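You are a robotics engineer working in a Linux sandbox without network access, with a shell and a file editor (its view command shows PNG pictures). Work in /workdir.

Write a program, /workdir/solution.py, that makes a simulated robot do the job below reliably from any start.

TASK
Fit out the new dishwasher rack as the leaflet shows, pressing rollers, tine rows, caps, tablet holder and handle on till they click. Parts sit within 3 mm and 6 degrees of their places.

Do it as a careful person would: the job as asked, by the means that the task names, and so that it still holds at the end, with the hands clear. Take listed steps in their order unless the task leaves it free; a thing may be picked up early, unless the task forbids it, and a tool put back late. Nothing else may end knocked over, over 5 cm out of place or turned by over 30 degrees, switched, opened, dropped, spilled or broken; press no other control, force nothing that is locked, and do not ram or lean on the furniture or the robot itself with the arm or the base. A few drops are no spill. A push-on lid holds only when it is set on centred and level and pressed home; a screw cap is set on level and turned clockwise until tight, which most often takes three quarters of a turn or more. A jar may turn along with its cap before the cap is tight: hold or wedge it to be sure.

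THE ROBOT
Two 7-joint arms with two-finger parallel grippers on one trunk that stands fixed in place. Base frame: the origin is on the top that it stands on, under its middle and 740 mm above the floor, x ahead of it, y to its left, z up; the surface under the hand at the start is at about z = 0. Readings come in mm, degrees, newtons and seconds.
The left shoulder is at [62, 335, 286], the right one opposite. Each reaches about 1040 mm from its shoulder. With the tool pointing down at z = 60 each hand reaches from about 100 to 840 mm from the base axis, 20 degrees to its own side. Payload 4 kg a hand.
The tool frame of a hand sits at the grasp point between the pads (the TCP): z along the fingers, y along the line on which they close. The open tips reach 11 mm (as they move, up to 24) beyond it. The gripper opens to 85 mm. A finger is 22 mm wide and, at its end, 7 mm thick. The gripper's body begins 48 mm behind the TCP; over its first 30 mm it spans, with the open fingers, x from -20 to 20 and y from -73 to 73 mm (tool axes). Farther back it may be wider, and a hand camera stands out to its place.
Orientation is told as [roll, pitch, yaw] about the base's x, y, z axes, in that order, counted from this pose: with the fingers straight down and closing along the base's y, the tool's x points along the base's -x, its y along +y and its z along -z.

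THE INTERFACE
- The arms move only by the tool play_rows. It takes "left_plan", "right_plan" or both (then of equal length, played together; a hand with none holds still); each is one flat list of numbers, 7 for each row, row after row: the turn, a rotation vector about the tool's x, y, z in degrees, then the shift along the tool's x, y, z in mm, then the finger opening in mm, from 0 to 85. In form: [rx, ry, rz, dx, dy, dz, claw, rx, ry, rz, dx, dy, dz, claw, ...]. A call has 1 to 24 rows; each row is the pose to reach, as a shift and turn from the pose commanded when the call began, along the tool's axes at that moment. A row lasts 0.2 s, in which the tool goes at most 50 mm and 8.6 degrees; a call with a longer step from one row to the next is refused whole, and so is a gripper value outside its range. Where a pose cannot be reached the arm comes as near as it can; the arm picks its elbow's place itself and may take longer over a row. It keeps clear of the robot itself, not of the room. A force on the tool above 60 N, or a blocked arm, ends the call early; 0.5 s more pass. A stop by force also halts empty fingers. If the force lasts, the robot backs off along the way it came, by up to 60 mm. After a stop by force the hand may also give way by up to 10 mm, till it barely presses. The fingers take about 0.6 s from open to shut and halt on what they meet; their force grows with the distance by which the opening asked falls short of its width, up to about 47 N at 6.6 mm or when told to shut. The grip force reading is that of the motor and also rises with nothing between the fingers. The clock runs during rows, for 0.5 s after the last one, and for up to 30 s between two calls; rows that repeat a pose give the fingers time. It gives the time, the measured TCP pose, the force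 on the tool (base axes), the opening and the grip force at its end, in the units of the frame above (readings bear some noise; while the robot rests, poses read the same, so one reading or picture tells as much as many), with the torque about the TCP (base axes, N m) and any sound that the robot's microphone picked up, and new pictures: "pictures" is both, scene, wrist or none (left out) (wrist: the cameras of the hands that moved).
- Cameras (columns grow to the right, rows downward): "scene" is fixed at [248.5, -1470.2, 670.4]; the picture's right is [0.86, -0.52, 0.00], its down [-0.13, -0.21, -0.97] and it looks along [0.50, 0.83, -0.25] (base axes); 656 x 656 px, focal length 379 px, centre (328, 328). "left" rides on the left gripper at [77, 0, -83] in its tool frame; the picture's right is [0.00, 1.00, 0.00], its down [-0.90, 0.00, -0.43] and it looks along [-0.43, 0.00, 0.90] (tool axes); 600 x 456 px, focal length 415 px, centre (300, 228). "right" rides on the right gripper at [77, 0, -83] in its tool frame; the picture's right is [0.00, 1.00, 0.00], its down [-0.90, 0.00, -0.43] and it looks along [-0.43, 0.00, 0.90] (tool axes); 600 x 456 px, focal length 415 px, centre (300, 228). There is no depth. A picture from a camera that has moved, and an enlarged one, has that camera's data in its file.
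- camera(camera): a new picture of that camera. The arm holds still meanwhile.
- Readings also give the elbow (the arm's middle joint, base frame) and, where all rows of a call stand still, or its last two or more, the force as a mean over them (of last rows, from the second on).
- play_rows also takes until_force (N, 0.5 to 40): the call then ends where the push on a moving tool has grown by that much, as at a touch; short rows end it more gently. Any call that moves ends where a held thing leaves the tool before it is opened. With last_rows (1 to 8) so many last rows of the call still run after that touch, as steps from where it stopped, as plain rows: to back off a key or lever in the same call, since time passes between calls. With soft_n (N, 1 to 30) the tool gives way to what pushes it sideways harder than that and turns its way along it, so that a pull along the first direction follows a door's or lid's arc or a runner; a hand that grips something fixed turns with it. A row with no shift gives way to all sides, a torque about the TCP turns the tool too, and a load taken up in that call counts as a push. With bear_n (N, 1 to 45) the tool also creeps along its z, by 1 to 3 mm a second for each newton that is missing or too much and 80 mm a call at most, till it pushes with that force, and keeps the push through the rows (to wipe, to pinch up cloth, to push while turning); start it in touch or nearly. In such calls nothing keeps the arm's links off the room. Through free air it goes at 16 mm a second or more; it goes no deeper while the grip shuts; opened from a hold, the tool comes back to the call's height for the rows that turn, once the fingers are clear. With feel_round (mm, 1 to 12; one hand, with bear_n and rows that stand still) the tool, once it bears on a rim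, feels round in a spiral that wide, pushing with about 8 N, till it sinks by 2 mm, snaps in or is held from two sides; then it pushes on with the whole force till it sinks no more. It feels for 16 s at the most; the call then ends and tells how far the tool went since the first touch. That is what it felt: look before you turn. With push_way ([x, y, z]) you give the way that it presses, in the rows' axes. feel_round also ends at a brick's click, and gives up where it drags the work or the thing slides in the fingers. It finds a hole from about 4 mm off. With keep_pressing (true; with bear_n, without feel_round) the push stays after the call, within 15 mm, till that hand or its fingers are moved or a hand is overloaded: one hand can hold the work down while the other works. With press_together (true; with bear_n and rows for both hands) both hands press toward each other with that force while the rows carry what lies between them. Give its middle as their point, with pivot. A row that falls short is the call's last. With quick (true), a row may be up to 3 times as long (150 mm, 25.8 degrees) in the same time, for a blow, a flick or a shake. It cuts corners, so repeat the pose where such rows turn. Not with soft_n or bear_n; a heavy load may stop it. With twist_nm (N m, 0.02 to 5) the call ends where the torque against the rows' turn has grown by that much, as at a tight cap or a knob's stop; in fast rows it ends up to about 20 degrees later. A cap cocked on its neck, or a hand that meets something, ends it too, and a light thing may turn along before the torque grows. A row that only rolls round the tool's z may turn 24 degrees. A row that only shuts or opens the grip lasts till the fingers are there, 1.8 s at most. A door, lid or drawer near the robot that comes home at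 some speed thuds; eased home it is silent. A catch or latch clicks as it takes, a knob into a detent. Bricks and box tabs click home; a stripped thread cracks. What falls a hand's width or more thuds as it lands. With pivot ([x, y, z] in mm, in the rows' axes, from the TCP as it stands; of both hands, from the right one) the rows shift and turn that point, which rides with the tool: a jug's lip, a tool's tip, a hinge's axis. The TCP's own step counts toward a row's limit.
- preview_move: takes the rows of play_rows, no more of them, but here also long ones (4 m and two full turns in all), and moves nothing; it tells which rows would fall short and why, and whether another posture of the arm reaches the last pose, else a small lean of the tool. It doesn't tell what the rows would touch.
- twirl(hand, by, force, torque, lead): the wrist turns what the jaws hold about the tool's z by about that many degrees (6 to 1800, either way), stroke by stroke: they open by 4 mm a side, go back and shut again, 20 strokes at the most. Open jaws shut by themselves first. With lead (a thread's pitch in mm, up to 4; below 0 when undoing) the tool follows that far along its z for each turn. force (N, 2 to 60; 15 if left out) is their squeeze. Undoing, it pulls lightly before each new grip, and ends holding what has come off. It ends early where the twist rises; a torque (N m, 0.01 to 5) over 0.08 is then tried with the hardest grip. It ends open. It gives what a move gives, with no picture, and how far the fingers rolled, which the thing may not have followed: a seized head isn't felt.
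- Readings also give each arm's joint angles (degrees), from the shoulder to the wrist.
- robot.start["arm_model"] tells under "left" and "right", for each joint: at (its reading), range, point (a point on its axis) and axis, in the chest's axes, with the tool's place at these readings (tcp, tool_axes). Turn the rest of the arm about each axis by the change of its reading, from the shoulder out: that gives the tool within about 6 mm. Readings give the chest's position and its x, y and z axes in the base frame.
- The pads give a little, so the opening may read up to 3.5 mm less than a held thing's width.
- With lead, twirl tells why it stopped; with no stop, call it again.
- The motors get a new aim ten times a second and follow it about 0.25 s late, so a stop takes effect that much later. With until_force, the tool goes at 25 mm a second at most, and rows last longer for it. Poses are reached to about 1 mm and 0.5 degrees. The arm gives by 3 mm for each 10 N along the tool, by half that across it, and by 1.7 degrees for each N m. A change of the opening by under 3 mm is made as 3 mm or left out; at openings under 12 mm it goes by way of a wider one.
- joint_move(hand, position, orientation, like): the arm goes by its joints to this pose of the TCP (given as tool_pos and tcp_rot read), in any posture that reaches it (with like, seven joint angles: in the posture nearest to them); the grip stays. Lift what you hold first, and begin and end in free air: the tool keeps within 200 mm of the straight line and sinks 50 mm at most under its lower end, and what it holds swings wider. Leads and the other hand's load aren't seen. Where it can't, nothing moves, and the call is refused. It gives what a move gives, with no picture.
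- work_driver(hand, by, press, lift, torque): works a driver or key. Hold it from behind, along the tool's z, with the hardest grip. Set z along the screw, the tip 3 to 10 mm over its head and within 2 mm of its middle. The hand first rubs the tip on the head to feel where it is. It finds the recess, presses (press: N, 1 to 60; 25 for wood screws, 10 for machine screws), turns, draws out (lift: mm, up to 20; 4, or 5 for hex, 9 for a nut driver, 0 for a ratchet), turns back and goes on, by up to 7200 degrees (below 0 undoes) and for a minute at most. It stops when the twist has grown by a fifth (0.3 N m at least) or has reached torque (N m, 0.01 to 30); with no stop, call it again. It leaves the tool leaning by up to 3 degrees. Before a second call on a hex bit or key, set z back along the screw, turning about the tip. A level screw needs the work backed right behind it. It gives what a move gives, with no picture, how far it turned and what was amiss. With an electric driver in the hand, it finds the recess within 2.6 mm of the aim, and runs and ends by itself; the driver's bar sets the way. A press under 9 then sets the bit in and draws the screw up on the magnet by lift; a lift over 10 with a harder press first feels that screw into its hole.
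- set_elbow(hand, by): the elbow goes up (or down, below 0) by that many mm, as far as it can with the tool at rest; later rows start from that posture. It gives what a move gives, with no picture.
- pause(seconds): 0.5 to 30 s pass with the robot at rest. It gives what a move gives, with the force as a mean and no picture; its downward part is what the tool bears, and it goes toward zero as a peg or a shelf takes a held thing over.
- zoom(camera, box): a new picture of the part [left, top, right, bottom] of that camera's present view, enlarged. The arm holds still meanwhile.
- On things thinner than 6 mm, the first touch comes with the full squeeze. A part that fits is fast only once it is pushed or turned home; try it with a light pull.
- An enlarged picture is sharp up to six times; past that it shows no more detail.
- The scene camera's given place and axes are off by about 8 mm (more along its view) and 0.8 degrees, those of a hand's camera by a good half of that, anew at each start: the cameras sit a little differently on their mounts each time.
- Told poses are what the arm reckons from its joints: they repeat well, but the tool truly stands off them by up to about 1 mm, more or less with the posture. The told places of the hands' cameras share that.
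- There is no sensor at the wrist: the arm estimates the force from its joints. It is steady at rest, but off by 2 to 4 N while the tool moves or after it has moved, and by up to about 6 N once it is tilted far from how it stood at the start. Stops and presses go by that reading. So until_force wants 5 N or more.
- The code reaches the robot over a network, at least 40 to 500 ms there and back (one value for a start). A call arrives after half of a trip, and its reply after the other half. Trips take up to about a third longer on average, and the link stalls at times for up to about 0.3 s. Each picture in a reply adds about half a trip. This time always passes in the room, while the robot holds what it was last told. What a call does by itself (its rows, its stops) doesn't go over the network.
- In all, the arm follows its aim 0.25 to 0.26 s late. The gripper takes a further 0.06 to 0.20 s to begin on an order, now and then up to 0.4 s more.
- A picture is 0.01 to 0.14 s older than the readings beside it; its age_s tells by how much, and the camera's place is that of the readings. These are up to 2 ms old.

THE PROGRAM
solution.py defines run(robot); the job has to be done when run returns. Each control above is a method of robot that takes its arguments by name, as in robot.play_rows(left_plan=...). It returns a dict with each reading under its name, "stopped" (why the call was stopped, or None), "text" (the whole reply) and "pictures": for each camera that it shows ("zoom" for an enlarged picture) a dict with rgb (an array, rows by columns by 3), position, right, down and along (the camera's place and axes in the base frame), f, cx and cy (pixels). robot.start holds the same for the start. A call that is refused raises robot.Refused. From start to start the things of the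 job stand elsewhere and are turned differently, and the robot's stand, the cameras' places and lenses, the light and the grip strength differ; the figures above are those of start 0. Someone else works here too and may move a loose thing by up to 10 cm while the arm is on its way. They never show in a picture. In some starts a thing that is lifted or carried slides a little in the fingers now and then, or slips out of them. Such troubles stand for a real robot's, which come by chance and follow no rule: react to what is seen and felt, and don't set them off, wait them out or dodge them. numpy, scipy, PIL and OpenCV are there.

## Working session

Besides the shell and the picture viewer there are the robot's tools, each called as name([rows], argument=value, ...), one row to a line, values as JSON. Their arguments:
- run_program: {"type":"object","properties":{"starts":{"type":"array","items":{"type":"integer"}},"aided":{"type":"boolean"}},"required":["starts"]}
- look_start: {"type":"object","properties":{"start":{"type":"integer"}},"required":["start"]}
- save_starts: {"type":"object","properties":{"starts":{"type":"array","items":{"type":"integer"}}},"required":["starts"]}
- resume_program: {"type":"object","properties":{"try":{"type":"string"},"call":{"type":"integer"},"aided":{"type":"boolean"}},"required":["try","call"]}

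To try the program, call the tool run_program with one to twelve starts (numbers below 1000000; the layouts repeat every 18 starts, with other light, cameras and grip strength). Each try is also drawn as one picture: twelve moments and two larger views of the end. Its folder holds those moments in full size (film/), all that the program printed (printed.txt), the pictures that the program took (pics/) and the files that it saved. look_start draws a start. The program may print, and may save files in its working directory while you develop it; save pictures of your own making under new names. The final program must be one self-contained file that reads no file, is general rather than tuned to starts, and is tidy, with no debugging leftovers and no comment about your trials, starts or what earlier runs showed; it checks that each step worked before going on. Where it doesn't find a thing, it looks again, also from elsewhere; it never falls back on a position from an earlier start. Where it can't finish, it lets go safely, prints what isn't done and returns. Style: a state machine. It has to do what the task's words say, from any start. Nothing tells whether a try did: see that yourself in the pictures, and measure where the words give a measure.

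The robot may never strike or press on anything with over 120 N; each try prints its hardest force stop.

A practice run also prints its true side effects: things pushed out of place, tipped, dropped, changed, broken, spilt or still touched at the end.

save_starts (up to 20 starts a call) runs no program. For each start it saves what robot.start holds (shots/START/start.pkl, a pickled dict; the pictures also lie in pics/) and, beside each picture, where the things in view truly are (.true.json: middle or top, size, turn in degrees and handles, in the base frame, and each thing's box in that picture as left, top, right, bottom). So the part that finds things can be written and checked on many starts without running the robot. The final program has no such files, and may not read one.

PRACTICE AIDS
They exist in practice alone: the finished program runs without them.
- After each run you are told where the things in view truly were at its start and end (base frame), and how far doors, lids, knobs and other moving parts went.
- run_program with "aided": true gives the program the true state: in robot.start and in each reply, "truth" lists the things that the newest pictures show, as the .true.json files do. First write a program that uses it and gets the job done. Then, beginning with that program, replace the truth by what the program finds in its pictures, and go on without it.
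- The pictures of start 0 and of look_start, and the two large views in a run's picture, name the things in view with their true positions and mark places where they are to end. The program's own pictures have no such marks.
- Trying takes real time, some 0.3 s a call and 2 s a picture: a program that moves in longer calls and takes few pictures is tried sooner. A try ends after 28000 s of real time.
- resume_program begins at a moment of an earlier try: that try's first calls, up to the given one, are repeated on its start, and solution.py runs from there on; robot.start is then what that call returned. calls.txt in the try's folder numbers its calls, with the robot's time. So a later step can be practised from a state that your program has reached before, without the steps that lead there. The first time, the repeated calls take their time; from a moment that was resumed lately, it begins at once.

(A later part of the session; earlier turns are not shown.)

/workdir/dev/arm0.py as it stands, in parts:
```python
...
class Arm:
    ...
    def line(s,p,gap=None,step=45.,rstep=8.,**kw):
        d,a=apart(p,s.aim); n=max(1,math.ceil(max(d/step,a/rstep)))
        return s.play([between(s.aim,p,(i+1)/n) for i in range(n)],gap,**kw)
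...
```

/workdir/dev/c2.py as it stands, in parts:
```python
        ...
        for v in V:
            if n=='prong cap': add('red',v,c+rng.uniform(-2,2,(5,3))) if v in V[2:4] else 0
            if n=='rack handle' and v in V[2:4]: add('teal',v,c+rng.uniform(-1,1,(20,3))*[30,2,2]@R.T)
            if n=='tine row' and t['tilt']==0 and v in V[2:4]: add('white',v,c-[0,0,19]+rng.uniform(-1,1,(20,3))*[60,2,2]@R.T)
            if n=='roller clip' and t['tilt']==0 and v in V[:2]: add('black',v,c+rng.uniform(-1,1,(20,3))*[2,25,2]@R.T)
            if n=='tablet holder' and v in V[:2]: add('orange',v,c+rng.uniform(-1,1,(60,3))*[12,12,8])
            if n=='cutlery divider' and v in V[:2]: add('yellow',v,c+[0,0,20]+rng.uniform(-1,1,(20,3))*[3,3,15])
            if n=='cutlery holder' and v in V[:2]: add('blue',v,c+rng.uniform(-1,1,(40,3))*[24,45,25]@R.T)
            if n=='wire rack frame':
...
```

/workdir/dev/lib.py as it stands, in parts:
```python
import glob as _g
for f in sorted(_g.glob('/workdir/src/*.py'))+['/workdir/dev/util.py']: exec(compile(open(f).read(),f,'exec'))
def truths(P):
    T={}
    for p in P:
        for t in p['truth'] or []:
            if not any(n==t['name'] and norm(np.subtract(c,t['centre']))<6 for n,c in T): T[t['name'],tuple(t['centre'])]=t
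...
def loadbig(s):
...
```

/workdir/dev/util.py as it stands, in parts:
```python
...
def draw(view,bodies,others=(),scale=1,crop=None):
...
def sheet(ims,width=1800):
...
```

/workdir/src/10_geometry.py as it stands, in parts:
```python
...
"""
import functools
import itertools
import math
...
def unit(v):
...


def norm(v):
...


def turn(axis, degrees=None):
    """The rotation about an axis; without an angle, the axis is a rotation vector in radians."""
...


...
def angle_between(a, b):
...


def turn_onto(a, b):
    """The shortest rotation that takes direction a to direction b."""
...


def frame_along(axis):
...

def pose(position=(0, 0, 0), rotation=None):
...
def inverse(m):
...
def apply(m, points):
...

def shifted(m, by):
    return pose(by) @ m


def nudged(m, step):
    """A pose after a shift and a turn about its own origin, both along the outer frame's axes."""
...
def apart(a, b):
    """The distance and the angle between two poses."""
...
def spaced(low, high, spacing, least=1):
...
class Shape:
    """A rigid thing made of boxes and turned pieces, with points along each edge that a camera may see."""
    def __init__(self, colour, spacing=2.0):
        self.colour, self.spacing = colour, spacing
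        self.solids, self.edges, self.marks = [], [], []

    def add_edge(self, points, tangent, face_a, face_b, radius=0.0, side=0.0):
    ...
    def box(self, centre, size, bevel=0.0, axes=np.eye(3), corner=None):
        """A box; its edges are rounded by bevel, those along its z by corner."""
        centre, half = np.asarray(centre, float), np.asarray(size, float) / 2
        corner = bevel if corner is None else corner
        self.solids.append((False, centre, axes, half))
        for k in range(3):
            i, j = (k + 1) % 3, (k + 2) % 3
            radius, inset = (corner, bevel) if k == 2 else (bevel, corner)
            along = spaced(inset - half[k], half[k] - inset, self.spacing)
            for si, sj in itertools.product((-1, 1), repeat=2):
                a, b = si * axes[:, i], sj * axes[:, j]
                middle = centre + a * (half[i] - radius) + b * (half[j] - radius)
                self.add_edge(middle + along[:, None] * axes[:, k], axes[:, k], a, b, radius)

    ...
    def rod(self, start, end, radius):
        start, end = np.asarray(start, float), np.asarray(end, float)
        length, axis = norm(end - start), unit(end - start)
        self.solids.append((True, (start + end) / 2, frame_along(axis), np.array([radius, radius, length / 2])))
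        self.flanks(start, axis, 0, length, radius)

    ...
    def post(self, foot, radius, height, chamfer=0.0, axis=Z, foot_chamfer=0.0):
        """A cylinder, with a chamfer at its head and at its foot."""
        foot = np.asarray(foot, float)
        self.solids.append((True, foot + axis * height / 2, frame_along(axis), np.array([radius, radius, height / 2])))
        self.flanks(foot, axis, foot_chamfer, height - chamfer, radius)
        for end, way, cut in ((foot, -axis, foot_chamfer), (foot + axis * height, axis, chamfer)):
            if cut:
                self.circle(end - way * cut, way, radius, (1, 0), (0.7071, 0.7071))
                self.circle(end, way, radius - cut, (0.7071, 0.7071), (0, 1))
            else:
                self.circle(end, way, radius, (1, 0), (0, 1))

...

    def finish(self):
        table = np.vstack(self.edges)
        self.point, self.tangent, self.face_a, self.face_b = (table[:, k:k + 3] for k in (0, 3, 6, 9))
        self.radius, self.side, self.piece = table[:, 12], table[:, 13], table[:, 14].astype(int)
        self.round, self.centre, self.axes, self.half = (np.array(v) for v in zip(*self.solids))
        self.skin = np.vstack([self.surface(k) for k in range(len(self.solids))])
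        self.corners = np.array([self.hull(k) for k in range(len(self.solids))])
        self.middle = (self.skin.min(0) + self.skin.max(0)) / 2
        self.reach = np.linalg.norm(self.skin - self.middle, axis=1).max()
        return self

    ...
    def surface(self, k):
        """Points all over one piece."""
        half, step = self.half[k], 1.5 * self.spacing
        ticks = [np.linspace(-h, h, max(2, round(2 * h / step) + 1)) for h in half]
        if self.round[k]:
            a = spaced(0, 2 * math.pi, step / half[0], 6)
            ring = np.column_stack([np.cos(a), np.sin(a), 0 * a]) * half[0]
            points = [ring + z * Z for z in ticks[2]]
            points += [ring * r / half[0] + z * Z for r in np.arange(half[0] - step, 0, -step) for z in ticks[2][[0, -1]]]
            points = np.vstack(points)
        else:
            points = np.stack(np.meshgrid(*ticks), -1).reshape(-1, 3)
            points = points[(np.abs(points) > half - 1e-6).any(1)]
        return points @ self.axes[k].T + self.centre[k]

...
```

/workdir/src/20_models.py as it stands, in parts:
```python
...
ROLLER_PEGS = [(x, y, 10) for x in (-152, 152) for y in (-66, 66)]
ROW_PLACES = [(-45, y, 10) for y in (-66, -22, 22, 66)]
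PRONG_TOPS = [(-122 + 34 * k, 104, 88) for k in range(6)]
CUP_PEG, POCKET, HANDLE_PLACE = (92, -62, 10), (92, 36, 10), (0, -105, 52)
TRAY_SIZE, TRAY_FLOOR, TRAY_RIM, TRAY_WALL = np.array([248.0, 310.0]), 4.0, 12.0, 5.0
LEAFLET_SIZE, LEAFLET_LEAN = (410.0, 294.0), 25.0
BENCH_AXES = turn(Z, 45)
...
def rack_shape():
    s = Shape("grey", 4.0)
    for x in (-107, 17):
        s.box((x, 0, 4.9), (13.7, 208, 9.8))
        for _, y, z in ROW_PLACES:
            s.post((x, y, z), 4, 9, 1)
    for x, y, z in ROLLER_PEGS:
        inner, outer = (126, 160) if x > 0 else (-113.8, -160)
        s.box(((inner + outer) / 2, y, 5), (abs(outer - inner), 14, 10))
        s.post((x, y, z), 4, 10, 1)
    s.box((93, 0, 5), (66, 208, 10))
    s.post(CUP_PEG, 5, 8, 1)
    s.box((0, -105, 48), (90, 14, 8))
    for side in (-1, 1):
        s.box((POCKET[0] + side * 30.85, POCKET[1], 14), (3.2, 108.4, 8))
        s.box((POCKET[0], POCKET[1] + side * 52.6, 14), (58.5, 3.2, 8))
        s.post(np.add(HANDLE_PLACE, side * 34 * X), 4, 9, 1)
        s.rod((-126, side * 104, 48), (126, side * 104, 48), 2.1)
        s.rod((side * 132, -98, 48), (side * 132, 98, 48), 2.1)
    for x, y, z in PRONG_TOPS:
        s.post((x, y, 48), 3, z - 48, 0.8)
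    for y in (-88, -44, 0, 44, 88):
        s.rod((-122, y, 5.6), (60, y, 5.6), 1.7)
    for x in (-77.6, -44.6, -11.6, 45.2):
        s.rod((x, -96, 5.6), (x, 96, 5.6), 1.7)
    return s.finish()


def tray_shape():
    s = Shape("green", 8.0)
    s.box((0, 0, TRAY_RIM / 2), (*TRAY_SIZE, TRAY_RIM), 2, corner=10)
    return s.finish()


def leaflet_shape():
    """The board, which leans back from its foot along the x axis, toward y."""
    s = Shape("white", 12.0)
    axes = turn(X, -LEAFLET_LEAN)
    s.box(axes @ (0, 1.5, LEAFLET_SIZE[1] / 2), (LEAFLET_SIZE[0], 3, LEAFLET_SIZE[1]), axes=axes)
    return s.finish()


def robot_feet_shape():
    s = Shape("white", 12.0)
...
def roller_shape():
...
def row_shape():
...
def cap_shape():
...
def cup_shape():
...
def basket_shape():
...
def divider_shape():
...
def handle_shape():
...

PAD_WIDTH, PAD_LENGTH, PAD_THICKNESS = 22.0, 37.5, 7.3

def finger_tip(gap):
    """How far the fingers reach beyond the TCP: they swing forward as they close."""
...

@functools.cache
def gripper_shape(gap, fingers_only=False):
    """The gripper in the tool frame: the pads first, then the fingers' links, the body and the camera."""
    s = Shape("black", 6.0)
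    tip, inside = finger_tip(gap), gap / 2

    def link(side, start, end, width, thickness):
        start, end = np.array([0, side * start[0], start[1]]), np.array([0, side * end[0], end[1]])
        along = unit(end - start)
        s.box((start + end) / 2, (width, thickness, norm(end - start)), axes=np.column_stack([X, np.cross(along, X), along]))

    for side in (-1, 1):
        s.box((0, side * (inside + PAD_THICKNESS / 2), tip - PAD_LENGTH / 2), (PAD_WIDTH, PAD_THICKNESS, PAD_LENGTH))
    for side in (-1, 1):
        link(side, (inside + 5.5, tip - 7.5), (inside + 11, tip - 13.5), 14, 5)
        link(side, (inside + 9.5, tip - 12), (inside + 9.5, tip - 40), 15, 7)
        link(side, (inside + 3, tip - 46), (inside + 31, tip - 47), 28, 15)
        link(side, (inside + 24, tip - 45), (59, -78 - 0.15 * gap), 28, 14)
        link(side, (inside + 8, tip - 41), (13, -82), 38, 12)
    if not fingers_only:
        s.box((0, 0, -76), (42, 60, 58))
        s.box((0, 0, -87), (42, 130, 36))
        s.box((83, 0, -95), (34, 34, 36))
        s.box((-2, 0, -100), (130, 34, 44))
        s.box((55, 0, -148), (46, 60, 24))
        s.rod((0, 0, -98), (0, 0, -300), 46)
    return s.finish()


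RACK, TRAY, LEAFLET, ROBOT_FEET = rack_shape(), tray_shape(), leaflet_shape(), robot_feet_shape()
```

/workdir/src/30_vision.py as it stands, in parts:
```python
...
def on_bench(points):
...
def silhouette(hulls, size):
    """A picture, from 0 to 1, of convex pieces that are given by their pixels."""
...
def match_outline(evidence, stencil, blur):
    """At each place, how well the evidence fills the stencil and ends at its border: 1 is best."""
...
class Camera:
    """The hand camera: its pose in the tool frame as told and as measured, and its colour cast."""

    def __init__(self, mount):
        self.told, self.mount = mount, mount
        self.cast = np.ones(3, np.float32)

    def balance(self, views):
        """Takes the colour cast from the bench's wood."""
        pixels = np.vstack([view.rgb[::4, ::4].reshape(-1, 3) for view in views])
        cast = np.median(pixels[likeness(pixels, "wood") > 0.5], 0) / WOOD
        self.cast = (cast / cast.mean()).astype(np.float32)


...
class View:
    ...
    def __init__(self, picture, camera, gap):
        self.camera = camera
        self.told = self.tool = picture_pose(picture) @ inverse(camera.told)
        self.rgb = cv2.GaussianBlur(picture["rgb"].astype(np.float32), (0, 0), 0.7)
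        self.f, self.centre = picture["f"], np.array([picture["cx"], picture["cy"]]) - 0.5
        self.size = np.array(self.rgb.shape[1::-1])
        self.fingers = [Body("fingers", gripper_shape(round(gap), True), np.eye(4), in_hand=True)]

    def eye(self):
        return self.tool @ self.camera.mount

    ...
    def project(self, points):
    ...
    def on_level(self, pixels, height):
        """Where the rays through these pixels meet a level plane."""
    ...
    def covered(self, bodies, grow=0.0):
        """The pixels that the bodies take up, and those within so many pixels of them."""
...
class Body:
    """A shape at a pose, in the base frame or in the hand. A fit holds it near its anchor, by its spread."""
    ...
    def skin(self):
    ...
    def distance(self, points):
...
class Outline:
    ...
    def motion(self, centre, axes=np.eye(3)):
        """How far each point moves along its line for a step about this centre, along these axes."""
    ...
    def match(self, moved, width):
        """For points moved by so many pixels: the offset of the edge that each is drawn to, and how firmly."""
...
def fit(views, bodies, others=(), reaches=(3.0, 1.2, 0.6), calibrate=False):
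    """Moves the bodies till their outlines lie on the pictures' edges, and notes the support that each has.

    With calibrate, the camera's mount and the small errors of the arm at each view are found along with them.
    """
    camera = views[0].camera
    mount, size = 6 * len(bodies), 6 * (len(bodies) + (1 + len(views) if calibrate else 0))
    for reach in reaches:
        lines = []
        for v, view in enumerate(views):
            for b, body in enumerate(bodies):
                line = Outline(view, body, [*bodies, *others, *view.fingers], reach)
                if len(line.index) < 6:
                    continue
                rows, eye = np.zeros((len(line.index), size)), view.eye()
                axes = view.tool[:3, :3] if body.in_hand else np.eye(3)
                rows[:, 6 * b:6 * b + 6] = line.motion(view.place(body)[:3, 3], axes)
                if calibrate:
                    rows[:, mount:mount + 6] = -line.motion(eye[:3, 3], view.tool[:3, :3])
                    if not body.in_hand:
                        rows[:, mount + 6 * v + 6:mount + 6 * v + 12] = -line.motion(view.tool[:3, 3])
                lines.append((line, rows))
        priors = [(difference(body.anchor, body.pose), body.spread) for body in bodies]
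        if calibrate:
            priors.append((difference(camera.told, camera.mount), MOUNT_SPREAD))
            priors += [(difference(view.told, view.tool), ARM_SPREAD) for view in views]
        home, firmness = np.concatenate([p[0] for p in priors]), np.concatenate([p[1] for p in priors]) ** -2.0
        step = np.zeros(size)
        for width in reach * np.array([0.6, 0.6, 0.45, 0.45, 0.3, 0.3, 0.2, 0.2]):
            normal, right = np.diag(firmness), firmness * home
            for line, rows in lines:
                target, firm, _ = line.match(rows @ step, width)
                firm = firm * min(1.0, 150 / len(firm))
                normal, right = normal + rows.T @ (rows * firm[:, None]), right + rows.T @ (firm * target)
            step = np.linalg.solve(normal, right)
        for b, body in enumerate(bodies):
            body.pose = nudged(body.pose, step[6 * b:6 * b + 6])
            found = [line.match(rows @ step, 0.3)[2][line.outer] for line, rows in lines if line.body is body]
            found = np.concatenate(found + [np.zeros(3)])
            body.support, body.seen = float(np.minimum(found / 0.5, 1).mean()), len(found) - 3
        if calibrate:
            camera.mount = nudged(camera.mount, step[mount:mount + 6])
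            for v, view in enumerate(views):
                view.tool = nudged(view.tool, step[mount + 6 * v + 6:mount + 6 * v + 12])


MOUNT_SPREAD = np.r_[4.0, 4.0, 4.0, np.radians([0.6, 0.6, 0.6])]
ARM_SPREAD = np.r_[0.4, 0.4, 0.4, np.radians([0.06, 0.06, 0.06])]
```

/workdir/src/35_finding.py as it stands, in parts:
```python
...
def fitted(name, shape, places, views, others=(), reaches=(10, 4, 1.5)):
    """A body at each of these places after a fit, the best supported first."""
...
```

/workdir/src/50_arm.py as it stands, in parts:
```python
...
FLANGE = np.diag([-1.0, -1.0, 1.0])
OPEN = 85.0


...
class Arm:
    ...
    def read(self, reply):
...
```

View /tmp/s.png

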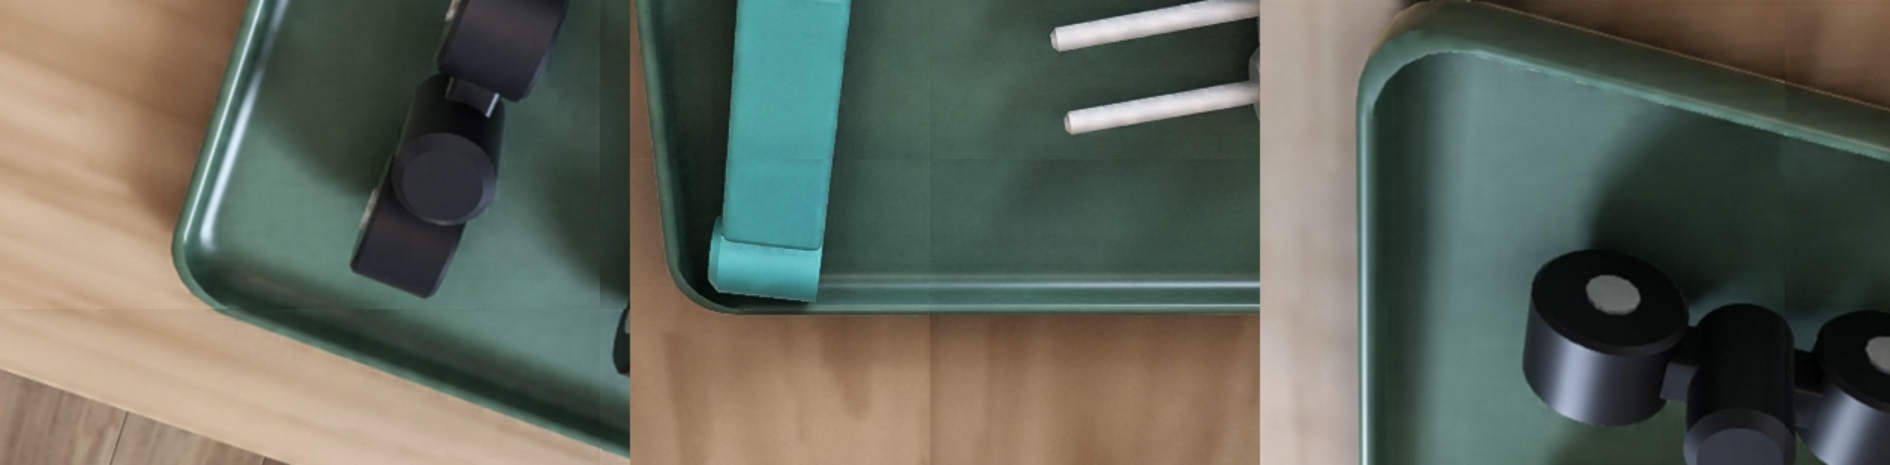

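```bash
cd /workdir && python3 - <<'EOF'
s=open('/workdir/src/20_models.py').read()
s=s.replace("np.array([248.0, 310.0]), 4.0, 12.0, 5.0","np.array([248.0, 308.0]), 4.0, 10.0, 4.0").replace("(410.0, 294.0), 25.0","(410.0, 294.0), 26.0").replace("TRAY_RIM), 2, corner=10)","TRAY_RIM), 2.5, corner=11)")
open('/workdir/src/20_models.py','w').write(s)
s=open('/workdir/src/30_vision.py').read()
s=s.replace('''        self.cast = np.ones(3, np.float32)
''','''        self.lens, self.cast = 1.0, np.ones(3, np.float32)
''',1)
s=s.replace('''its pose in the tool frame as told and as measured, and its colour cast''','''its pose in the tool frame as told and as measured, its lens's scale and its colour cast''')
s=s.replace('''        self.f, self.centre = picture["f"]''','''        self.focal, self.centre = picture["f"]''')
s=s.replace('''    def eye(self):''','''    @property
    def f(self):
        return self.focal * self.camera.lens

    def eye(self):''')
s=s.replace("mount, size = 6 * len(bodies), 6 * (len(bodies) + (1 + len(views) if calibrate else 0))","mount, size = 6 * len(bodies), 6 * len(bodies) + (7 + 6 * len(views) if calibrate else 0)")
s=s.replace('''                    if not body.in_hand:
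                        rows[:, mount + 6 * v + 6:mount + 6 * v + 12] = -line.motion(view.tool[:3, 3])
''','''                    rows[:, mount + 6 * v + 6:mount + 6 * v + 12] = -line.motion(view.tool[:3, 3])
                    rows[:, -1] = ((line.pixels - view.centre) * line.normal).sum(1)
''')
s=s.replace('''for view in views]
        home''','''for view in views]
            priors.append(([1 - camera.lens], [LENS_SPREAD]))
        home''')
s=s.replace('''            camera.mount = nudged(camera.mount, step[mount:mount + 6])
''','''            camera.mount, camera.lens = nudged(camera.mount, step[mount:mount + 6]), camera.lens + step[-1]
''')
s=s.replace("MOUNT_SPREAD = np.r_[4.0, 4.0, 4.0,","LENS_SPREAD = 0.01\nMOUNT_SPREAD = np.r_[4.0, 4.0, 7.0,")
s=s.replace("the camera's mount and the small","the camera's mount and lens and the small")
open('/workdir/src/30_vision.py','w').write(s)
EOF
cat > src/25_kinds.py <<'EOF'


# ---------------------------------------------------------------- the parts

UPRIGHT, UPSIDE_DOWN = np.eye(3), turn(X, 180)
Y_UP, X_UP = turn(X, 90), turn(Y, -90)


class Kind:
    """A kind of part: its shape, the ways in which it can rest, and its seats in the rack's frame."""

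    def __init__(self, name, shape, rests, seats, is_round=False):
        self.name, self.shape, self.is_round = name, shape, is_round
        self.rests = [pose((0, 0, -(shape.skin @ r[2]).min()), r) for r in rests]
        self.seats = [pose(seat) for seat in seats]
        self.spins = [pose(rotation=turn(Z, a)) for a in range(0, 360, 15 if is_round else 180)]

    def resting(self, rest, yaw, spot):
        """Its pose at rest, with its middle above a spot on a level surface."""
        where = pose(rotation=turn(Z, yaw)) @ rest
        return shifted(where, spot - apply(where, self.shape.middle) * [1, 1, 0])

    def yaws(self, rest, step):
        """The turns about the vertical that look different in this way of resting."""
        if abs(rest[2, 2]) < 0.9:
            return np.arange(0, 360, step)
        return [0] if self.is_round else np.arange(0, 180, step)


ROLLER = Kind("roller clip", roller_shape(), [UPRIGHT, X_UP, UPSIDE_DOWN], [np.subtract(p, 7 * Z) for p in ROLLER_PEGS])
ROW = Kind("tine row", row_shape(), [UPRIGHT, Y_UP], ROW_PLACES)
CAP = Kind("prong cap", cap_shape(), [UPRIGHT, Y_UP, UPSIDE_DOWN], [np.subtract(p, 12 * Z) for p in PRONG_TOPS], True)
CUP = Kind("tablet holder", cup_shape(), [UPRIGHT, Y_UP, UPSIDE_DOWN], [CUP_PEG], True)
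BASKET = Kind("cutlery holder", basket_shape(), [UPRIGHT, Y_UP, X_UP, UPSIDE_DOWN], [POCKET])
DIVIDER = Kind("cutlery divider", divider_shape(), [UPRIGHT, X_UP @ turn(Z, 27.3), X_UP @ turn(Z, -27.3)], [np.add(POCKET, 3 * Z)])
HANDLE = Kind("handle", handle_shape(), [UPRIGHT, Y_UP, UPSIDE_DOWN], [HANDLE_PLACE])
LEAFLET_ORDER = [ROLLER, ROW, CAP, CUP, BASKET, DIVIDER, HANDLE]
EOF
cat > src/40_scene.py <<'EOF'


# ---------------------------------------------------------------- keeping track of the parts

LOOSE = np.array([6, 6, 3, 8, 8, 10])
SURE = 0.5


class Scene:
    """What is known of the bench: the large things, the loose parts and the parts that are fitted."""

    def __init__(self, rack, trays, leaflet):
        self.rack, self.trays = rack, trays
        self.tall = [Body("robot", ROBOT_FEET, np.eye(4))] + ([leaflet] if leaflet else [])
        self.loose, self.fitted = [], []

    def floor(self, spot):
        """The height of the surface on which something at this spot would rest."""
        if (np.abs(apply(inverse(self.rack.pose), spot)[:2]) < (126, 100)).all():
            return 9.0
        inside = [(np.abs(apply(inverse(tray.pose), spot)[:2]) < TRAY_SIZE / 2).all() for tray in self.trays]
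        return TRAY_FLOOR if any(inside) else 0.0

    def near(self, spot, reach):
        """The bodies that may hide something at this spot."""
        bodies = [self.rack, *self.tall, *self.loose, *self.fitted]
        return [b for b in bodies if norm(b.middle() - spot) < b.shape.reach + reach + 80]

    def refit(self, part, views, reaches):
        others = self.near(part.middle(), part.shape.reach)
        views = [view for view in views if view.inside(view.project(part.middle())[0], -60)]
        part.support = part.seen = 0
        if views:
            fit(views, [part], others, reaches)

    def guesses(self, kind, view, evidence, box):
        """The resting poses whose silhouettes match the evidence within a box of the picture best."""
        shape, centre = kind.shape, box[:2] + (box[2:] - 1) / 2
        spot = view.on_level(centre, shape.middle[2] * 0.7)
        cell = max(shape.reach / 45, 0.6) * view.f / view.project(spot)[1]
        half = int(1.15 * shape.reach / max(shape.reach / 45, 0.6)) + 9
        size = np.ceil(box[2:] / cell / 2).astype(int) + half
        warp = np.column_stack([np.eye(2) / cell, size - centre / cell])
        patch = cv2.warpAffine(cv2.GaussianBlur(evidence, (0, 0), 0.4 * cell), warp, tuple(2 * size + 1))
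        peaks = []
        for rest in kind.rests:
            for yaw in kind.yaws(rest, 7.5 if shape.reach > 40 else 12):
                where = kind.resting(rest, yaw, spot * [1, 1, 0])
                middle = apply(where, shape.middle)
                hulls = view.project(apply(where, shape.corners))[0] - view.project(middle)[0]
                stencil = silhouette(hulls / cell + half, (2 * half + 1,) * 2)
                _, best, _, at = cv2.minMaxLoc(match_outline(patch, stencil, 3.0))
                pixel = centre + (np.array(at) + half - size) * cell
                floor = self.floor(view.on_level(pixel, middle[2]))
                peaks.append((best, shifted(where, view.on_level(pixel, middle[2] + floor) - middle)))
        peaks.sort(key=lambda peak: -peak[0])
        chosen = []
        for score, where in peaks:
            alike = any(kind.same_turn(where, other) < 20 and apart(where, other)[0] < shape.reach / 2 for other in chosen)
            if len(chosen) < 4 and not alike and score > max(0.25, 0.75 * peaks[0][0]):
                chosen.append(where)
        return chosen

    def discover(self, kind, views, wanted=None):
        """Adds the parts of a kind that the views show and that are not known yet."""
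        for view in wanted or views:
            suits = view.suits(kind.shape.colour)
            rows, columns = np.mgrid[:view.size[1], :view.size[0]]
            spots = view.on_level(np.dstack([columns, rows]), 10.0)
            pixel_area = (view.project(spots)[1] / view.f) ** 2
            known = [b for b in self.loose + self.fitted if b.kind is kind] + self.tall + view.fingers
            known += [self.rack] if kind is ROW else []
            blind = view.covered(known, 1.5 + view.f / 300) | ~on_bench(spots)
            tried = np.zeros_like(blind)
            for _ in range(14):
                solid = ((suits > 0.5) & ~blind & ~tried).astype(np.uint8)
                count, labels, boxes, _ = cv2.connectedComponentsWithStats(cv2.morphologyEx(solid, cv2.MORPH_CLOSE, np.ones((3, 3))))
                areas = np.bincount(labels.ravel(), pixel_area.ravel(), count) / kind.area
                areas[0] = 0
                areas[areas > 12] = 0
                if areas.max() < 0.3:
                    break
                blob = int(areas.argmax())
                evidence = np.where(blind, np.float32(0.25), suits)
                parts = [Body(kind, kind.shape, where, LOOSE) for where in self.guesses(kind, view, evidence, boxes[blob, :4])]
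                for part in parts:
                    self.refit(part, views, (5, 2.5, 1.2))
                best = max(parts, key=lambda part: part.support, default=None)
                if best and best.support > SURE and not self.overlaps(best):
                    self.loose.append(best)
                    blind |= view.covered([best], 1.5 + view.f / 300)
                else:
                    tried |= labels == blob

    def overlaps(self, part):
        return any((other.distance(part.skin()) < -1.5).mean() > 0.1 for other in self.near(part.middle(), 0))
EOF
python3 - <<'EOF'
s=open('/workdir/src/25_kinds.py').read()
s=s.replace('''if is_round else 180)]
''','''if is_round else 180)]
        self.area = min(silhouette(apply(rest, shape.corners)[..., :2] + 100, (200, 200)).sum() for rest in self.rests)

    def same_turn(self, a, b):
        """The angle between two of its poses, less what its symmetry allows."""
        if self.is_round:
            return angle_between(a[:3, 2], b[:3, 2])
        return min(apart(a @ spin, b)[1] for spin in self.spins)
''')
open('/workdir/src/25_kinds.py','w').write(s)
EOF
mv src/25_kinds.py src/38_kinds.py
cat > dev/d3.py <<'EOF'
exec(open('/workdir/dev/lib.py').read())
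NAME={'rack handle':'handle'}
ims=[]
for s in map(int,sys.argv[1:]):
    cam,V,T,rack,trays,leaf=loadbig(s); t0=time.time()
    S=Scene(rack,trays,leaf); out=''
    for k in LEAFLET_ORDER:
        S.discover(k,V[:4]); P=[p for p in S.loose if p.kind is k]
        out+=' %s:%d%s[%.2f]'%(k.name.split()[-1][:3],len(P),'' if len(P)==len(k.seats) else '!!',min([p.support for p in P]+[1]))
    bad=[]
    for t in T:
        P=[p for p in S.loose if p.kind.name==NAME.get(t['name'],t['name'])]
        if not P: continue
        p=min(P,key=lambda p:norm(p.middle()-t['centre'])); e=p.middle()-t['centre']; tl=angle_between(p.pose[:3,2],Z)
        if norm(e)>3 or abs(tl-t['tilt'])>12: bad.append((t['name'][-4:],e.round().tolist(),round(tl),t['tilt']))
    print(s,out,'t%.0f'%(time.time()-t0),bad)
    pickle.dump([(p.kind.name,p.pose) for p in S.loose],open(f'/workdir/data/parts{s}.pkl','wb'))
    if len(ims)<12: ims+=[draw(V[0],S.loose,(),1,(130,70,530,400)),draw(V[3],S.loose,(),1,(100,40,500,370))]
cv2.imwrite('/tmp/s.png',sheet(ims,1600))
EOF
(python3 dev/d3.py $(seq 9 17) > /tmp/b.txt &  python3 dev/d3.py $(seq 0 8); wait; cat /tmp/b.txt)
```

```text
0  cli:4[0.72] row:4[0.84] cap:6[0.92] hol:1[0.97] hol:1[0.89] div:1[0.91] han:1[0.88] t4 [('lder', [0.0, 1.0, 5.0], 177, 0), ('clip', [2.0, -1.0, -4.0], 90, 90)]
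1  cli:4[0.77] row:4[0.82] cap:6[0.91] hol:1[0.94] hol:1[0.93] div:1[0.92] han:1[0.86] t4 [('ndle', [-0.0, 0.0, -1.0], 152, 90), ('clip', [2.0, -0.0, -3.0], 90, 90)]
2  cli:4[0.73] row:4[0.87] cap:6[0.94] hol:1[0.89] hol:1[0.79] div:1[0.87] han:1[0.68] t4 [('lder', [0.0, 0.0, 3.0], 3, 0), ('clip', [0.0, 0.0, -5.0], 90, 90), (' cap', [-0.0, 0.0, -2.0], 176, 0)]
3  cli:4[0.77] row:4[0.78] cap:6[0.95] hol:1[0.96] hol:1[0.91] div:1[0.91] han:1[0.77] t4 [('lder', [2.0, 1.0, 2.0], 177, 0), ('ndle', [-0.0, 2.0, -4.0], 102, 90)]
4  cli:4[0.78] row:4[0.87] cap:6[0.86] hol:1[0.96] hol:1[0.95] div:1[0.90] han:1[0.97] t4 [('lder', [-1.0, -0.0, 3.0], 179, 0)]
5  cli:4[0.79] row:4[0.86] cap:6[0.93] hol:1[0.86] hol:1[0.88] div:1[0.93] han:1[0.91] t3 [('lder', [-1.0, -2.0, 5.0], 1, 0), ('ndle', [-1.0, 1.0, -4.0], 172, 90), (' cap', [-0.0, -1.0, -3.0], 92, 90)]
6  cli:4[0.73] row:4[0.83] cap:6[0.94] hol:1[0.92] hol:1[0.71] div:1[0.93] han:1[0.86] t4 [('lder', [-2.0, -1.0, 5.0], 2, 0), ('ndle', [1.0, -0.0, 4.0], 104, 90)]
7  cli:4[0.77] row:4[0.77] cap:6[0.94] hol:1[0.88] hol:1[0.95] div:1[0.89] han:1[0.76] t4 [('lder', [-1.0, -1.0, 5.0], 179, 0), ('clip', [1.0, 0.0, -5.0], 90, 90)]
8  cli:4[0.75] row:4[0.83] cap:6[0.92] hol:1[0.96] hol:1[0.91] div:1[0.93] han:1[0.83] t4 []
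9  cli:4[0.73] row:4[0.81] cap:6[0.90] hol:1[0.91] hol:1[0.80] div:1[0.90] han:1[0.73] t4 [('lder', [-1.0, -1.0, 4.0], 1, 0), ('ndle', [-2.0, 1.0, 0.0], 175, 0), (' cap', [-1.0, 0.0, -2.0], 178, 0)]
10  cli:4[0.78] row:4[0.96] cap:6[0.92] hol:1[0.92] hol:1[0.88] div:1[0.94] han:1[0.84] t4 [('lder', [-1.0, 0.0, 4.0], 177, 0), ('clip', [-2.0, 1.0, -2.0], 90, 90)]
11  cli:4[0.70] row:4[0.80] cap:6[0.90] hol:1[0.93] hol:1[0.91] div:1[0.91] han:1[0.90] t5 [('lder', [0.0, -0.0, 3.0], 3, 0), (' row', [-1.0, -3.0, -4.0], 4, 0), (' row', [-1.0, -2.0, -5.0], 2, 0), (' row', [-2.0, -1.0, -5.0], 1, 0), (' row', [-2.0, -1.0, -4.0], 2, 0), ('ndle', [-2.0, 2.0, -8.0], 91, 90), ('clip', [-1.0, 0.0, 1.0], 7, 90), (' cap', [-1.0, -1.0, -5.0], 88, 90), (' cap', [-2.0, -1.0, -7.0], 178, 0), (' cap', [-0.0, -1.0, -5.0], 84, 90), (' cap', [-1.0, -1.0, -5.0], 87, 90), (' cap', [-3.0, 1.0, -7.0], 96, 90)]
12  cli:4[0.77] row:5!![0.62] cap:6[0.93] hol:1[0.97] hol:1[0.97] div:1[0.89] han:1[0.62] t4 [('ndle', [11.0, 11.0, -2.0], 95, 90)]
13  cli:4[0.75] row:4[0.92] cap:6[0.93] hol:1[0.96] hol:1[0.96] div:1[0.91] han:1[0.83] t4 [('lder', [-1.0, -1.0, 4.0], 0, 0), ('ndle', [-2.0, 1.0, -3.0], 83, 90), ('clip', [0.0, 1.0, -4.0], 13, 13)]
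14  cli:4[0.76] row:4[0.85] cap:6[0.91] hol:1[0.78] hol:1[0.91] div:1[0.87] han:1[0.66] t4 [('lder', [0.0, -3.0, 5.0], 1, 0), ('clip', [3.0, -3.0, -4.0], 175, 2), (' cap', [1.0, -1.0, -2.0], 178, 0)]
15  cli:4[0.75] row:4[0.78] cap:6[0.68] hol:1[0.87] hol:1[0.87] div:1[0.89] han:1[0.95] t4 [('lder', [-1.0, 0.0, 3.0], 177, 0), (' cap', [-0.0, -3.0, -5.0], 177, 90), (' cap', [-2.0, -1.0, -0.0], 78, 90)]
16  cli:4[0.63] row:5!![0.54] cap:6[0.88] hol:1[0.62] hol:1[0.94] div:1[0.92] han:1[0.81] t4 [('clip', [1.0, 1.0, 1.0], 73, 90)]
17  cli:4[0.78] row:4[0.76] cap:6[0.90] hol:1[0.97] hol:1[0.94] div:1[0.92] han:1[0.69] t4 [('lder', [-1.0, -1.0, 4.0], 180, 0), ('ndle', [-1.0, 0.0, 1.0], 175, 0), ('clip', [-1.0, 2.0, -4.0], 91, 90)]
```

```bash
cd /workdir && python3 - <<'EOF'
s=open('/workdir/src/30_vision.py').read()
s=s.replace('''                target, firm, _ = line.match(rows @ step, width)
                firm = firm * min(1.0, 150 / len(firm))
                normal, right = normal + rows.T @ (rows * firm[:, None]), right + rows.T @ (firm * target)
''','''                target, firm, _ = line.match(rows @ step, width)
                firm = firm * min(1.0, 120 / len(firm))
                swell = firm * line.outer / math.sqrt((firm * line.outer).sum() + SWELL_SPREAD ** -2)
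                normal = normal + rows.T @ (rows * firm[:, None]) - np.outer(swell @ rows, swell @ rows)
                right = right + rows.T @ (firm * target) - (swell @ rows) * (swell @ target)
''')
s=s.replace("LENS_SPREAD = 0.01\n","LENS_SPREAD, SWELL_SPREAD = 0.01, 0.4\n")
s=s.replace('''    With calibrate,''','''    Blur may swell or shrink a whole outline a little, which the fit allows for. With calibrate,''').replace("the camera's mount and lens and the small errors of the arm at each view are found along with them.","the camera's\n    mount and lens and the small errors of the arm at each view are found along with the bodies.")
open('/workdir/src/30_vision.py','w').write(s)

s=open('/workdir/src/10_geometry.py').read()
s=s.replace('''        self.middle = (self.skin.min(0)''','''        self.blocks = self.corners if blocks is None else blocks.finish().corners
        self.middle = (self.skin.min(0)''').replace("    def finish(self):\n",'''    def finish(self, blocks=None):
        """Ends the building; blocks is a shape that stands for this one as an obstacle."""
''')
open('/workdir/src/10_geometry.py','w').write(s)

s=open('/workdir/src/20_models.py').read()
s=s.replace('''        s.rod((x, -96, 5.6), (x, 96, 5.6), 1.7)
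    return s.finish()''','''        s.rod((x, -96, 5.6), (x, 96, 5.6), 1.7)
    blocks = copy.deepcopy(s)
    for side in (-1, 1):
        blocks.box((0, side * 101, 25), (266, 10, 50))
        blocks.box((side * 128.5, 0, 25), (11, 210, 50))
    return s.finish(blocks)''')
s=s.replace('''TRAY_RIM), 2.5, corner=11)
    return s.finish()''','''TRAY_RIM), 2.5, corner=11)
    blocks = Shape("green", 40.0)
    blocks.box((0, 0, TRAY_FLOOR / 2), (*TRAY_SIZE, TRAY_FLOOR))
    for side in (-1, 1):
        x, y = side * (TRAY_SIZE - TRAY_WALL) / 2
        blocks.box((x, 0, TRAY_RIM / 2), (TRAY_WALL, TRAY_SIZE[1], TRAY_RIM))
        blocks.box((0, y, TRAY_RIM / 2), (TRAY_SIZE[0], TRAY_WALL, TRAY_RIM))
    return s.finish(blocks)''')
s=s.replace('''axes=axes)
    return s.finish()''','''axes=axes)
    blocks = Shape("white", 60.0)
    for _, y, z in spaced(0, LEAFLET_SIZE[1] + 10, 15)[:, None] * axes[:, 2]:
        blocks.box((0, y + 52, z / 2), (LEAFLET_SIZE[0] + 10, 120, z))
    return s.finish(blocks)''')
s=s.replace('''    s = Shape("black", 6.0)
    tip''','''    s = Shape("black", 2.5)
    tip''')
s=s.replace('''(inside + 9.5, tip - 40), 15, 7)
''','''(inside + 9.5, tip - 40), 15, 7)
    s.spacing = 7.0
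    for side in (-1, 1):
''')
s=s.replace('''    if not fingers_only:
''','''    if not fingers_only:
        s.spacing = 12.0
''')
open('/workdir/src/20_models.py','w').write(s)
s=open('/workdir/src/10_geometry.py').read()
s=s.replace('import functools\n','import copy\nimport functools\n')
s=s.replace('''        self.solids, self.edges, self.marks = [], [], []
''','''        self.solids, self.steps, self.edges, self.marks = [], [], [], []

    def add_solid(self, is_round, centre, axes, half):
        self.solids.append((is_round, centre, axes, half))
        self.steps.append(1.5 * self.spacing)
''')
s=s.replace("self.solids.append((False, centre, axes, half))","self.add_solid(False, centre, axes, half)")
s=s.replace("self.solids.append((True, (start + end) / 2, frame_along(axis), np.array([radius, radius, length / 2])))","self.add_solid(True, (start + end) / 2, frame_along(axis), np.array([radius, radius, length / 2]))")
s=s.replace("self.solids.append((True, foot + axis * height / 2, frame_along(axis), np.array([radius, radius, height / 2])))","self.add_solid(True, foot + axis * height / 2, frame_along(axis), np.array([radius, radius, height / 2]))")
s=s.replace("half, step = self.half[k], 1.5 * self.spacing","half, step = self.half[k], self.steps[k]")
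open('/workdir/src/10_geometry.py','w').write(s)
EOF
cat > src/38_kinds.py <<'EOF'


# ---------------------------------------------------------------- the parts

UPRIGHT, UPSIDE_DOWN = np.eye(3), turn(X, 180)
Y_UP, X_UP = turn(X, 90), turn(Y, -90)
LEAST_PLAY = 2.0


class Hold:
    """A way to take a part: the line on which the pads close, the width there, and the patch that they can touch.

    The patch is a box round the middle; a side of zero makes it a line, as on a cylinder.
    """

    def __init__(self, axis, width, middle, patch, cost=0.0):
        self.axis, self.width, self.middle, self.cost = unit(axis), width, np.array(middle, float), cost
        ticks = [spaced(-size / 2, size / 2, 1.0) for size in patch]
        self.patch = self.middle + np.stack(np.meshgrid(*ticks), -1).reshape(-1, 3)
        self.is_line = np.count_nonzero(patch) == 1
        self.gap = int(min(round(width + 2 * LEAST_PLAY), OPEN))

    def grips(self, shape):
        """The tool's poses, in the part's frame, that hold it well; their costs; and the room round the fingers."""
        across = frame_along(self.axis)[:, 0]
        far = np.linalg.norm(self.patch - self.middle, axis=1).max()
        tip, step = finger_tip(self.width - 2), max(1.5, far / 8)
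        tools = []
        for angle in np.arange(0, 360, 7.5):
            z = turn(self.axis, angle) @ across
            axes = np.column_stack([np.cross(self.axis, z), self.axis, z])
            tools += [pose(self.middle + axes @ (aside, 0, depth - tip), axes)
                      for depth in np.arange(16, -far, -step) for aside in (-8, -5, -2.5, 0, 2.5, 5, 8)]
        tools = np.array(tools)
        patch = (self.patch - tools[:, None, :3, 3]) @ tools[:, :3, :3]
        held = (np.abs(patch[..., 0]) < PAD_WIDTH / 2 - 0.5) & (patch[..., 2] < tip - 0.5) & (patch[..., 2] > tip - PAD_LENGTH)
        span = held.sum(1) if self.is_line else np.sqrt(held.sum(1))
        centre = (patch * held[..., None]).sum(1) / np.maximum(held.sum(1), 1)[:, None]
        middle = ((self.middle - tools[:, None, :3, 3]) @ tools[:, :3, :3])[:, 0]
        cost = (self.cost + 0.35 * np.maximum(12 - span, 0) + 0.06 * np.abs(centre[:, 0])
                + 0.04 * np.abs(middle[:, 0]) + 0.3 * np.maximum(centre[:, 2] - tip + 5, 0))
        tools, cost = tools[span >= 4.5], cost[span >= 4.5]
        points = gripper_points(self.gap)
        points = points[points[:, 2] > -60]
        inner = (np.abs(points[:, 1]) < self.gap / 2 + 0.1) & (points[:, 2] > finger_tip(self.gap) - PAD_LENGTH - 0.1)
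        room = np.zeros((len(tools), 2))
        for k in range(0, len(tools), 100):
            distance = shape.distance(placed(tools[k:k + 100], points).reshape(-1, 3)).reshape(-1, len(points))
            room[k:k + 100] = np.column_stack([distance[:, inner].min(1), distance[:, ~inner].min(1)])
        fits = (room[:, 0] > (self.gap - self.width) / 2 - 0.4) & (room[:, 1] > -0.1)
        cost = cost + 0.6 * np.maximum(2 - room[:, 1], 0)
        tools, cost, room = tools[fits], cost[fits], room[fits]
        return np.vstack([tools, tools @ pose(rotation=turn(Z, 180))]), np.tile(cost, 2), np.tile(room[:, 1], 2)


class Kind:
    """A kind of part: its shape, the ways in which it rests and is held, and its seats in the rack's frame.

    Its rests are listed by how many quarter turns they are from upright. Its seat begins to guide it
    at the height lead above home.
    """

    def __init__(self, name, shape, rests, holds, seats, lead, clicks=True, is_round=False):
        self.name, self.shape, self.holds = name, shape, holds
        self.lead, self.clicks, self.is_round = lead, clicks, is_round
        self.rests = [pose((0, 0, -(shape.skin @ r[2]).min()), r) for r in rests]
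        self.seats = [pose(seat) for seat in seats]
        self.spins = np.array([pose(rotation=turn(Z, a)) for a in range(0, 360, 15 if is_round else 180)])
        self.area = min(silhouette(apply(rest, shape.corners)[..., :2] + 100, (200, 200)).sum() for rest in self.rests)

    @functools.cached_property
    def grips(self):
        """All its grips: the tool's poses, the costs, the room round the fingers, and the hold of each."""
        found = [hold.grips(self.shape) for hold in self.holds]
        return (*(np.concatenate(column) for column in zip(*found)),
                np.concatenate([np.full(len(f[0]), k) for k, f in enumerate(found)]))

    def same_turn(self, a, b):
        """The angle between two of its poses, less what its symmetry allows."""
        if self.is_round:
            return angle_between(a[:3, 2], b[:3, 2])
        return min(apart(a @ spin, b)[1] for spin in self.spins)

    def resting(self, rest, yaw, spot):
        """Its pose at rest, with its middle above a spot on a level surface."""
        where = pose(rotation=turn(Z, yaw)) @ rest
        return shifted(where, spot - apply(where, self.shape.middle) * [1, 1, 0])

    def nearest_rest(self, where):
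        """The number of the rest that a pose comes nearest to, and that pose levelled to it."""
        options = []
        for number, rest in enumerate(self.rests):
            for spin in self.spins:
                up = where[:3, :3] @ spin[:3, :3] @ rest[2, :3]
                options.append((angle_between(up, Z), number, turn_onto(up, Z) @ where[:3, :3] @ spin[:3, :3]))
        _, number, rotation = min(options, key=lambda option: option[0])
        return number, pose(apply(where, self.shape.middle) - rotation @ self.shape.middle, rotation)

    def yaws(self, rest, step):
        """The turns about the vertical that look different in this way of resting."""
        if abs(rest[2, 2]) < 0.9:
            return np.arange(0, 360, step)
        return [0] if self.is_round else np.arange(0, 180, step)


ROLLER = Kind(
    "roller clip", roller_shape(), [UPRIGHT, X_UP, UPSIDE_DOWN],
    [Hold(X, 17, (0, 0, 20), (0, 0, 22)), Hold(Y, 68, (0, 0, 12), (12, 0, 0)), Hold(Y, 17, (0, 0, 27), (0, 0, 8), 1)]
    + [Hold(turn(X, angle) @ Z, 24, (0, 22, 12), (12, 0, 0), 1) for angle in (-30, 0, 30)],
    [np.subtract(peg, 7 * Z) for peg in ROLLER_PEGS], 10)
ROW = Kind(
    "tine row", row_shape(), [UPRIGHT, Y_UP],
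    [Hold(Y, 12, (0, 0, 25), (24, 0, 18)), Hold(X, 26, (0, 0, 25), (0, 10, 18), 1),
     Hold(X, 56.5, (0, 0, 30), (0, 0, 30), 1), Hold(Z, 35.5, (0, 0, 17.75), (24, 10, 0))],
    ROW_PLACES, 9)
CAP = Kind(
    "prong cap", cap_shape(), [UPRIGHT, Y_UP, UPSIDE_DOWN],
    [Hold(X, 14, (0, 0, 9), (0, 0, 16)), Hold(Z, 19, (0, 0, 9.5), (9, 9, 0))],
    [np.subtract(top, 12 * Z) for top in PRONG_TOPS], 12, is_round=True)
CUP = Kind(
    "tablet holder", cup_shape(), [UPRIGHT, Y_UP, UPSIDE_DOWN],
    [Hold(X, 38, (0, 0, 14), (0, 0, 26)), Hold(Z, 28, (0, 0, 14), (26, 26, 0), 1)],
    [CUP_PEG], 8, is_round=True)
BASKET = Kind(
    "cutlery holder", basket_shape(), [UPRIGHT, Y_UP, X_UP],
    [Hold(X, 56, (0, 0, 44), (0, 30, 34)), Hold(X, 56, (0, 34, 31), (0, 24, 30), 2), Hold(Z, 62, (18, 0, 31), (20, 30, 0), 2)],
    [POCKET], 8, clicks=False)
DIVIDER = Kind(
    "cutlery divider", divider_shape(), [UPRIGHT, X_UP @ turn(Z, 27.3), X_UP @ turn(Z, -27.3)],
    [Hold(turn(Z, angle) @ X, 16, (0, 0, 69), (0, 0, 22)) for angle in (0, 63, 90, 117)],
    [np.add(POCKET, 3 * Z)], 59, clicks=False)
HANDLE = Kind(
    "handle", handle_shape(), [UPRIGHT, Y_UP, UPSIDE_DOWN],
    [Hold(Y, 12, (0, 0, 10), (24, 0, 18)), Hold(X, 85, (0, 0, 10), (0, 0, 19), 3), Hold(Z, 20, (0, 0, 10), (24, 10, 0))],
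    [HANDLE_PLACE], 9)
LEAFLET_ORDER = [ROLLER, ROW, CAP, CUP, BASKET, DIVIDER, HANDLE]
EOF
python3 - <<'EOF'
s=open('/workdir/src/20_models.py').read()
s=s.replace("PAD_WIDTH, PAD_LENGTH, PAD_THICKNESS = 22.0, 37.5, 7.3","OPEN, PAD_WIDTH, PAD_LENGTH, PAD_THICKNESS = 85.0, 22.0, 37.5, 7.3")
s=s.replace('''

RACK, TRAY,''','''

@functools.cache
def gripper_points(gap):
    """Points on the gripper that stand for it in a test for room; they lie closest near the tips."""
    shape = gripper_shape(gap)
    points = np.vstack([shape.point[shape.piece < 12], *(shape.surface(k) for k in range(12, len(shape.solids)))])
    middle = shape.point[(shape.piece < 2) & (np.abs(shape.point[:, 1]) < gap / 2 + 0.1)]
    points = np.vstack([points, middle + np.sign(middle[:, 1:2]) * Y * PAD_THICKNESS / 2])
    outside = shape.distance(points) > -1.0
    return points[outside | (points[:, 2] > finger_tip(gap) - 5)].astype(np.float32)


RACK, TRAY,''')
open('/workdir/src/20_models.py','w').write(s)
s=open('/workdir/src/50_arm.py').read()
s=s.replace("OPEN = 85.0\n","")
open('/workdir/src/50_arm.py','w').write(s)
s=open('/workdir/src/10_geometry.py').read()
s=s.replace('''def shifted(m, by):''','''def placed(poses, points):
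    """The points as each of many poses puts them."""
    return points @ poses[:, :3, :3].transpose(0, 2, 1).astype(np.float32) + poses[:, None, :3, 3].astype(np.float32)


def shifted(m, by):''')
open('/workdir/src/10_geometry.py','w').write(s)
EOF
cat > dev/k1.py <<'EOF'
exec(open('/workdir/dev/lib.py').read())
print(len(gripper_points(20)),(gripper_points(20)[:,2]>-60).sum())
for k in LEAFLET_ORDER:
    t=time.time(); G,c,r,h=k.grips; print(k.name,len(G),np.bincount(h),'%.1f'%(time.time()-t),[c[h==i].min().round(1) for i in set(h)])
EOF
python3 dev/k1.py
```

```text
993 608
roller clip 23320 [8808 7708  350 2514 3372  568] 6.2 [np.float64(0.0), np.float64(0.0), np.float64(3.4), np.float64(1.0), np.float64(1.0), np.float64(2.2)]
tine row 11376 [2998  968 1790 5620] 9.9 [np.float64(0.0), np.float64(1.6), np.float64(1.0), np.float64(0.0)]
prong cap 16184 [8120 8064] 0.5 [np.float64(0.0), np.float64(1.0)]
tablet holder 17880 [8944 8936] 0.7 [np.float64(0.0), np.float64(1.0)]
cutlery holder 17866 [5820 6260 5786] 1.1 [np.float64(0.0), np.float64(2.0), np.float64(2.0)]
cutlery divider 14576 [4160 3128 4160 3128] 2.5 [np.float64(0.0), np.float64(0.0), np.float64(0.0), np.float64(0.0)]
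handle 20020 [5838 8482 5700] 2.3 [np.float64(0.0), np.float64(3.0), np.float64(0.0)]
```

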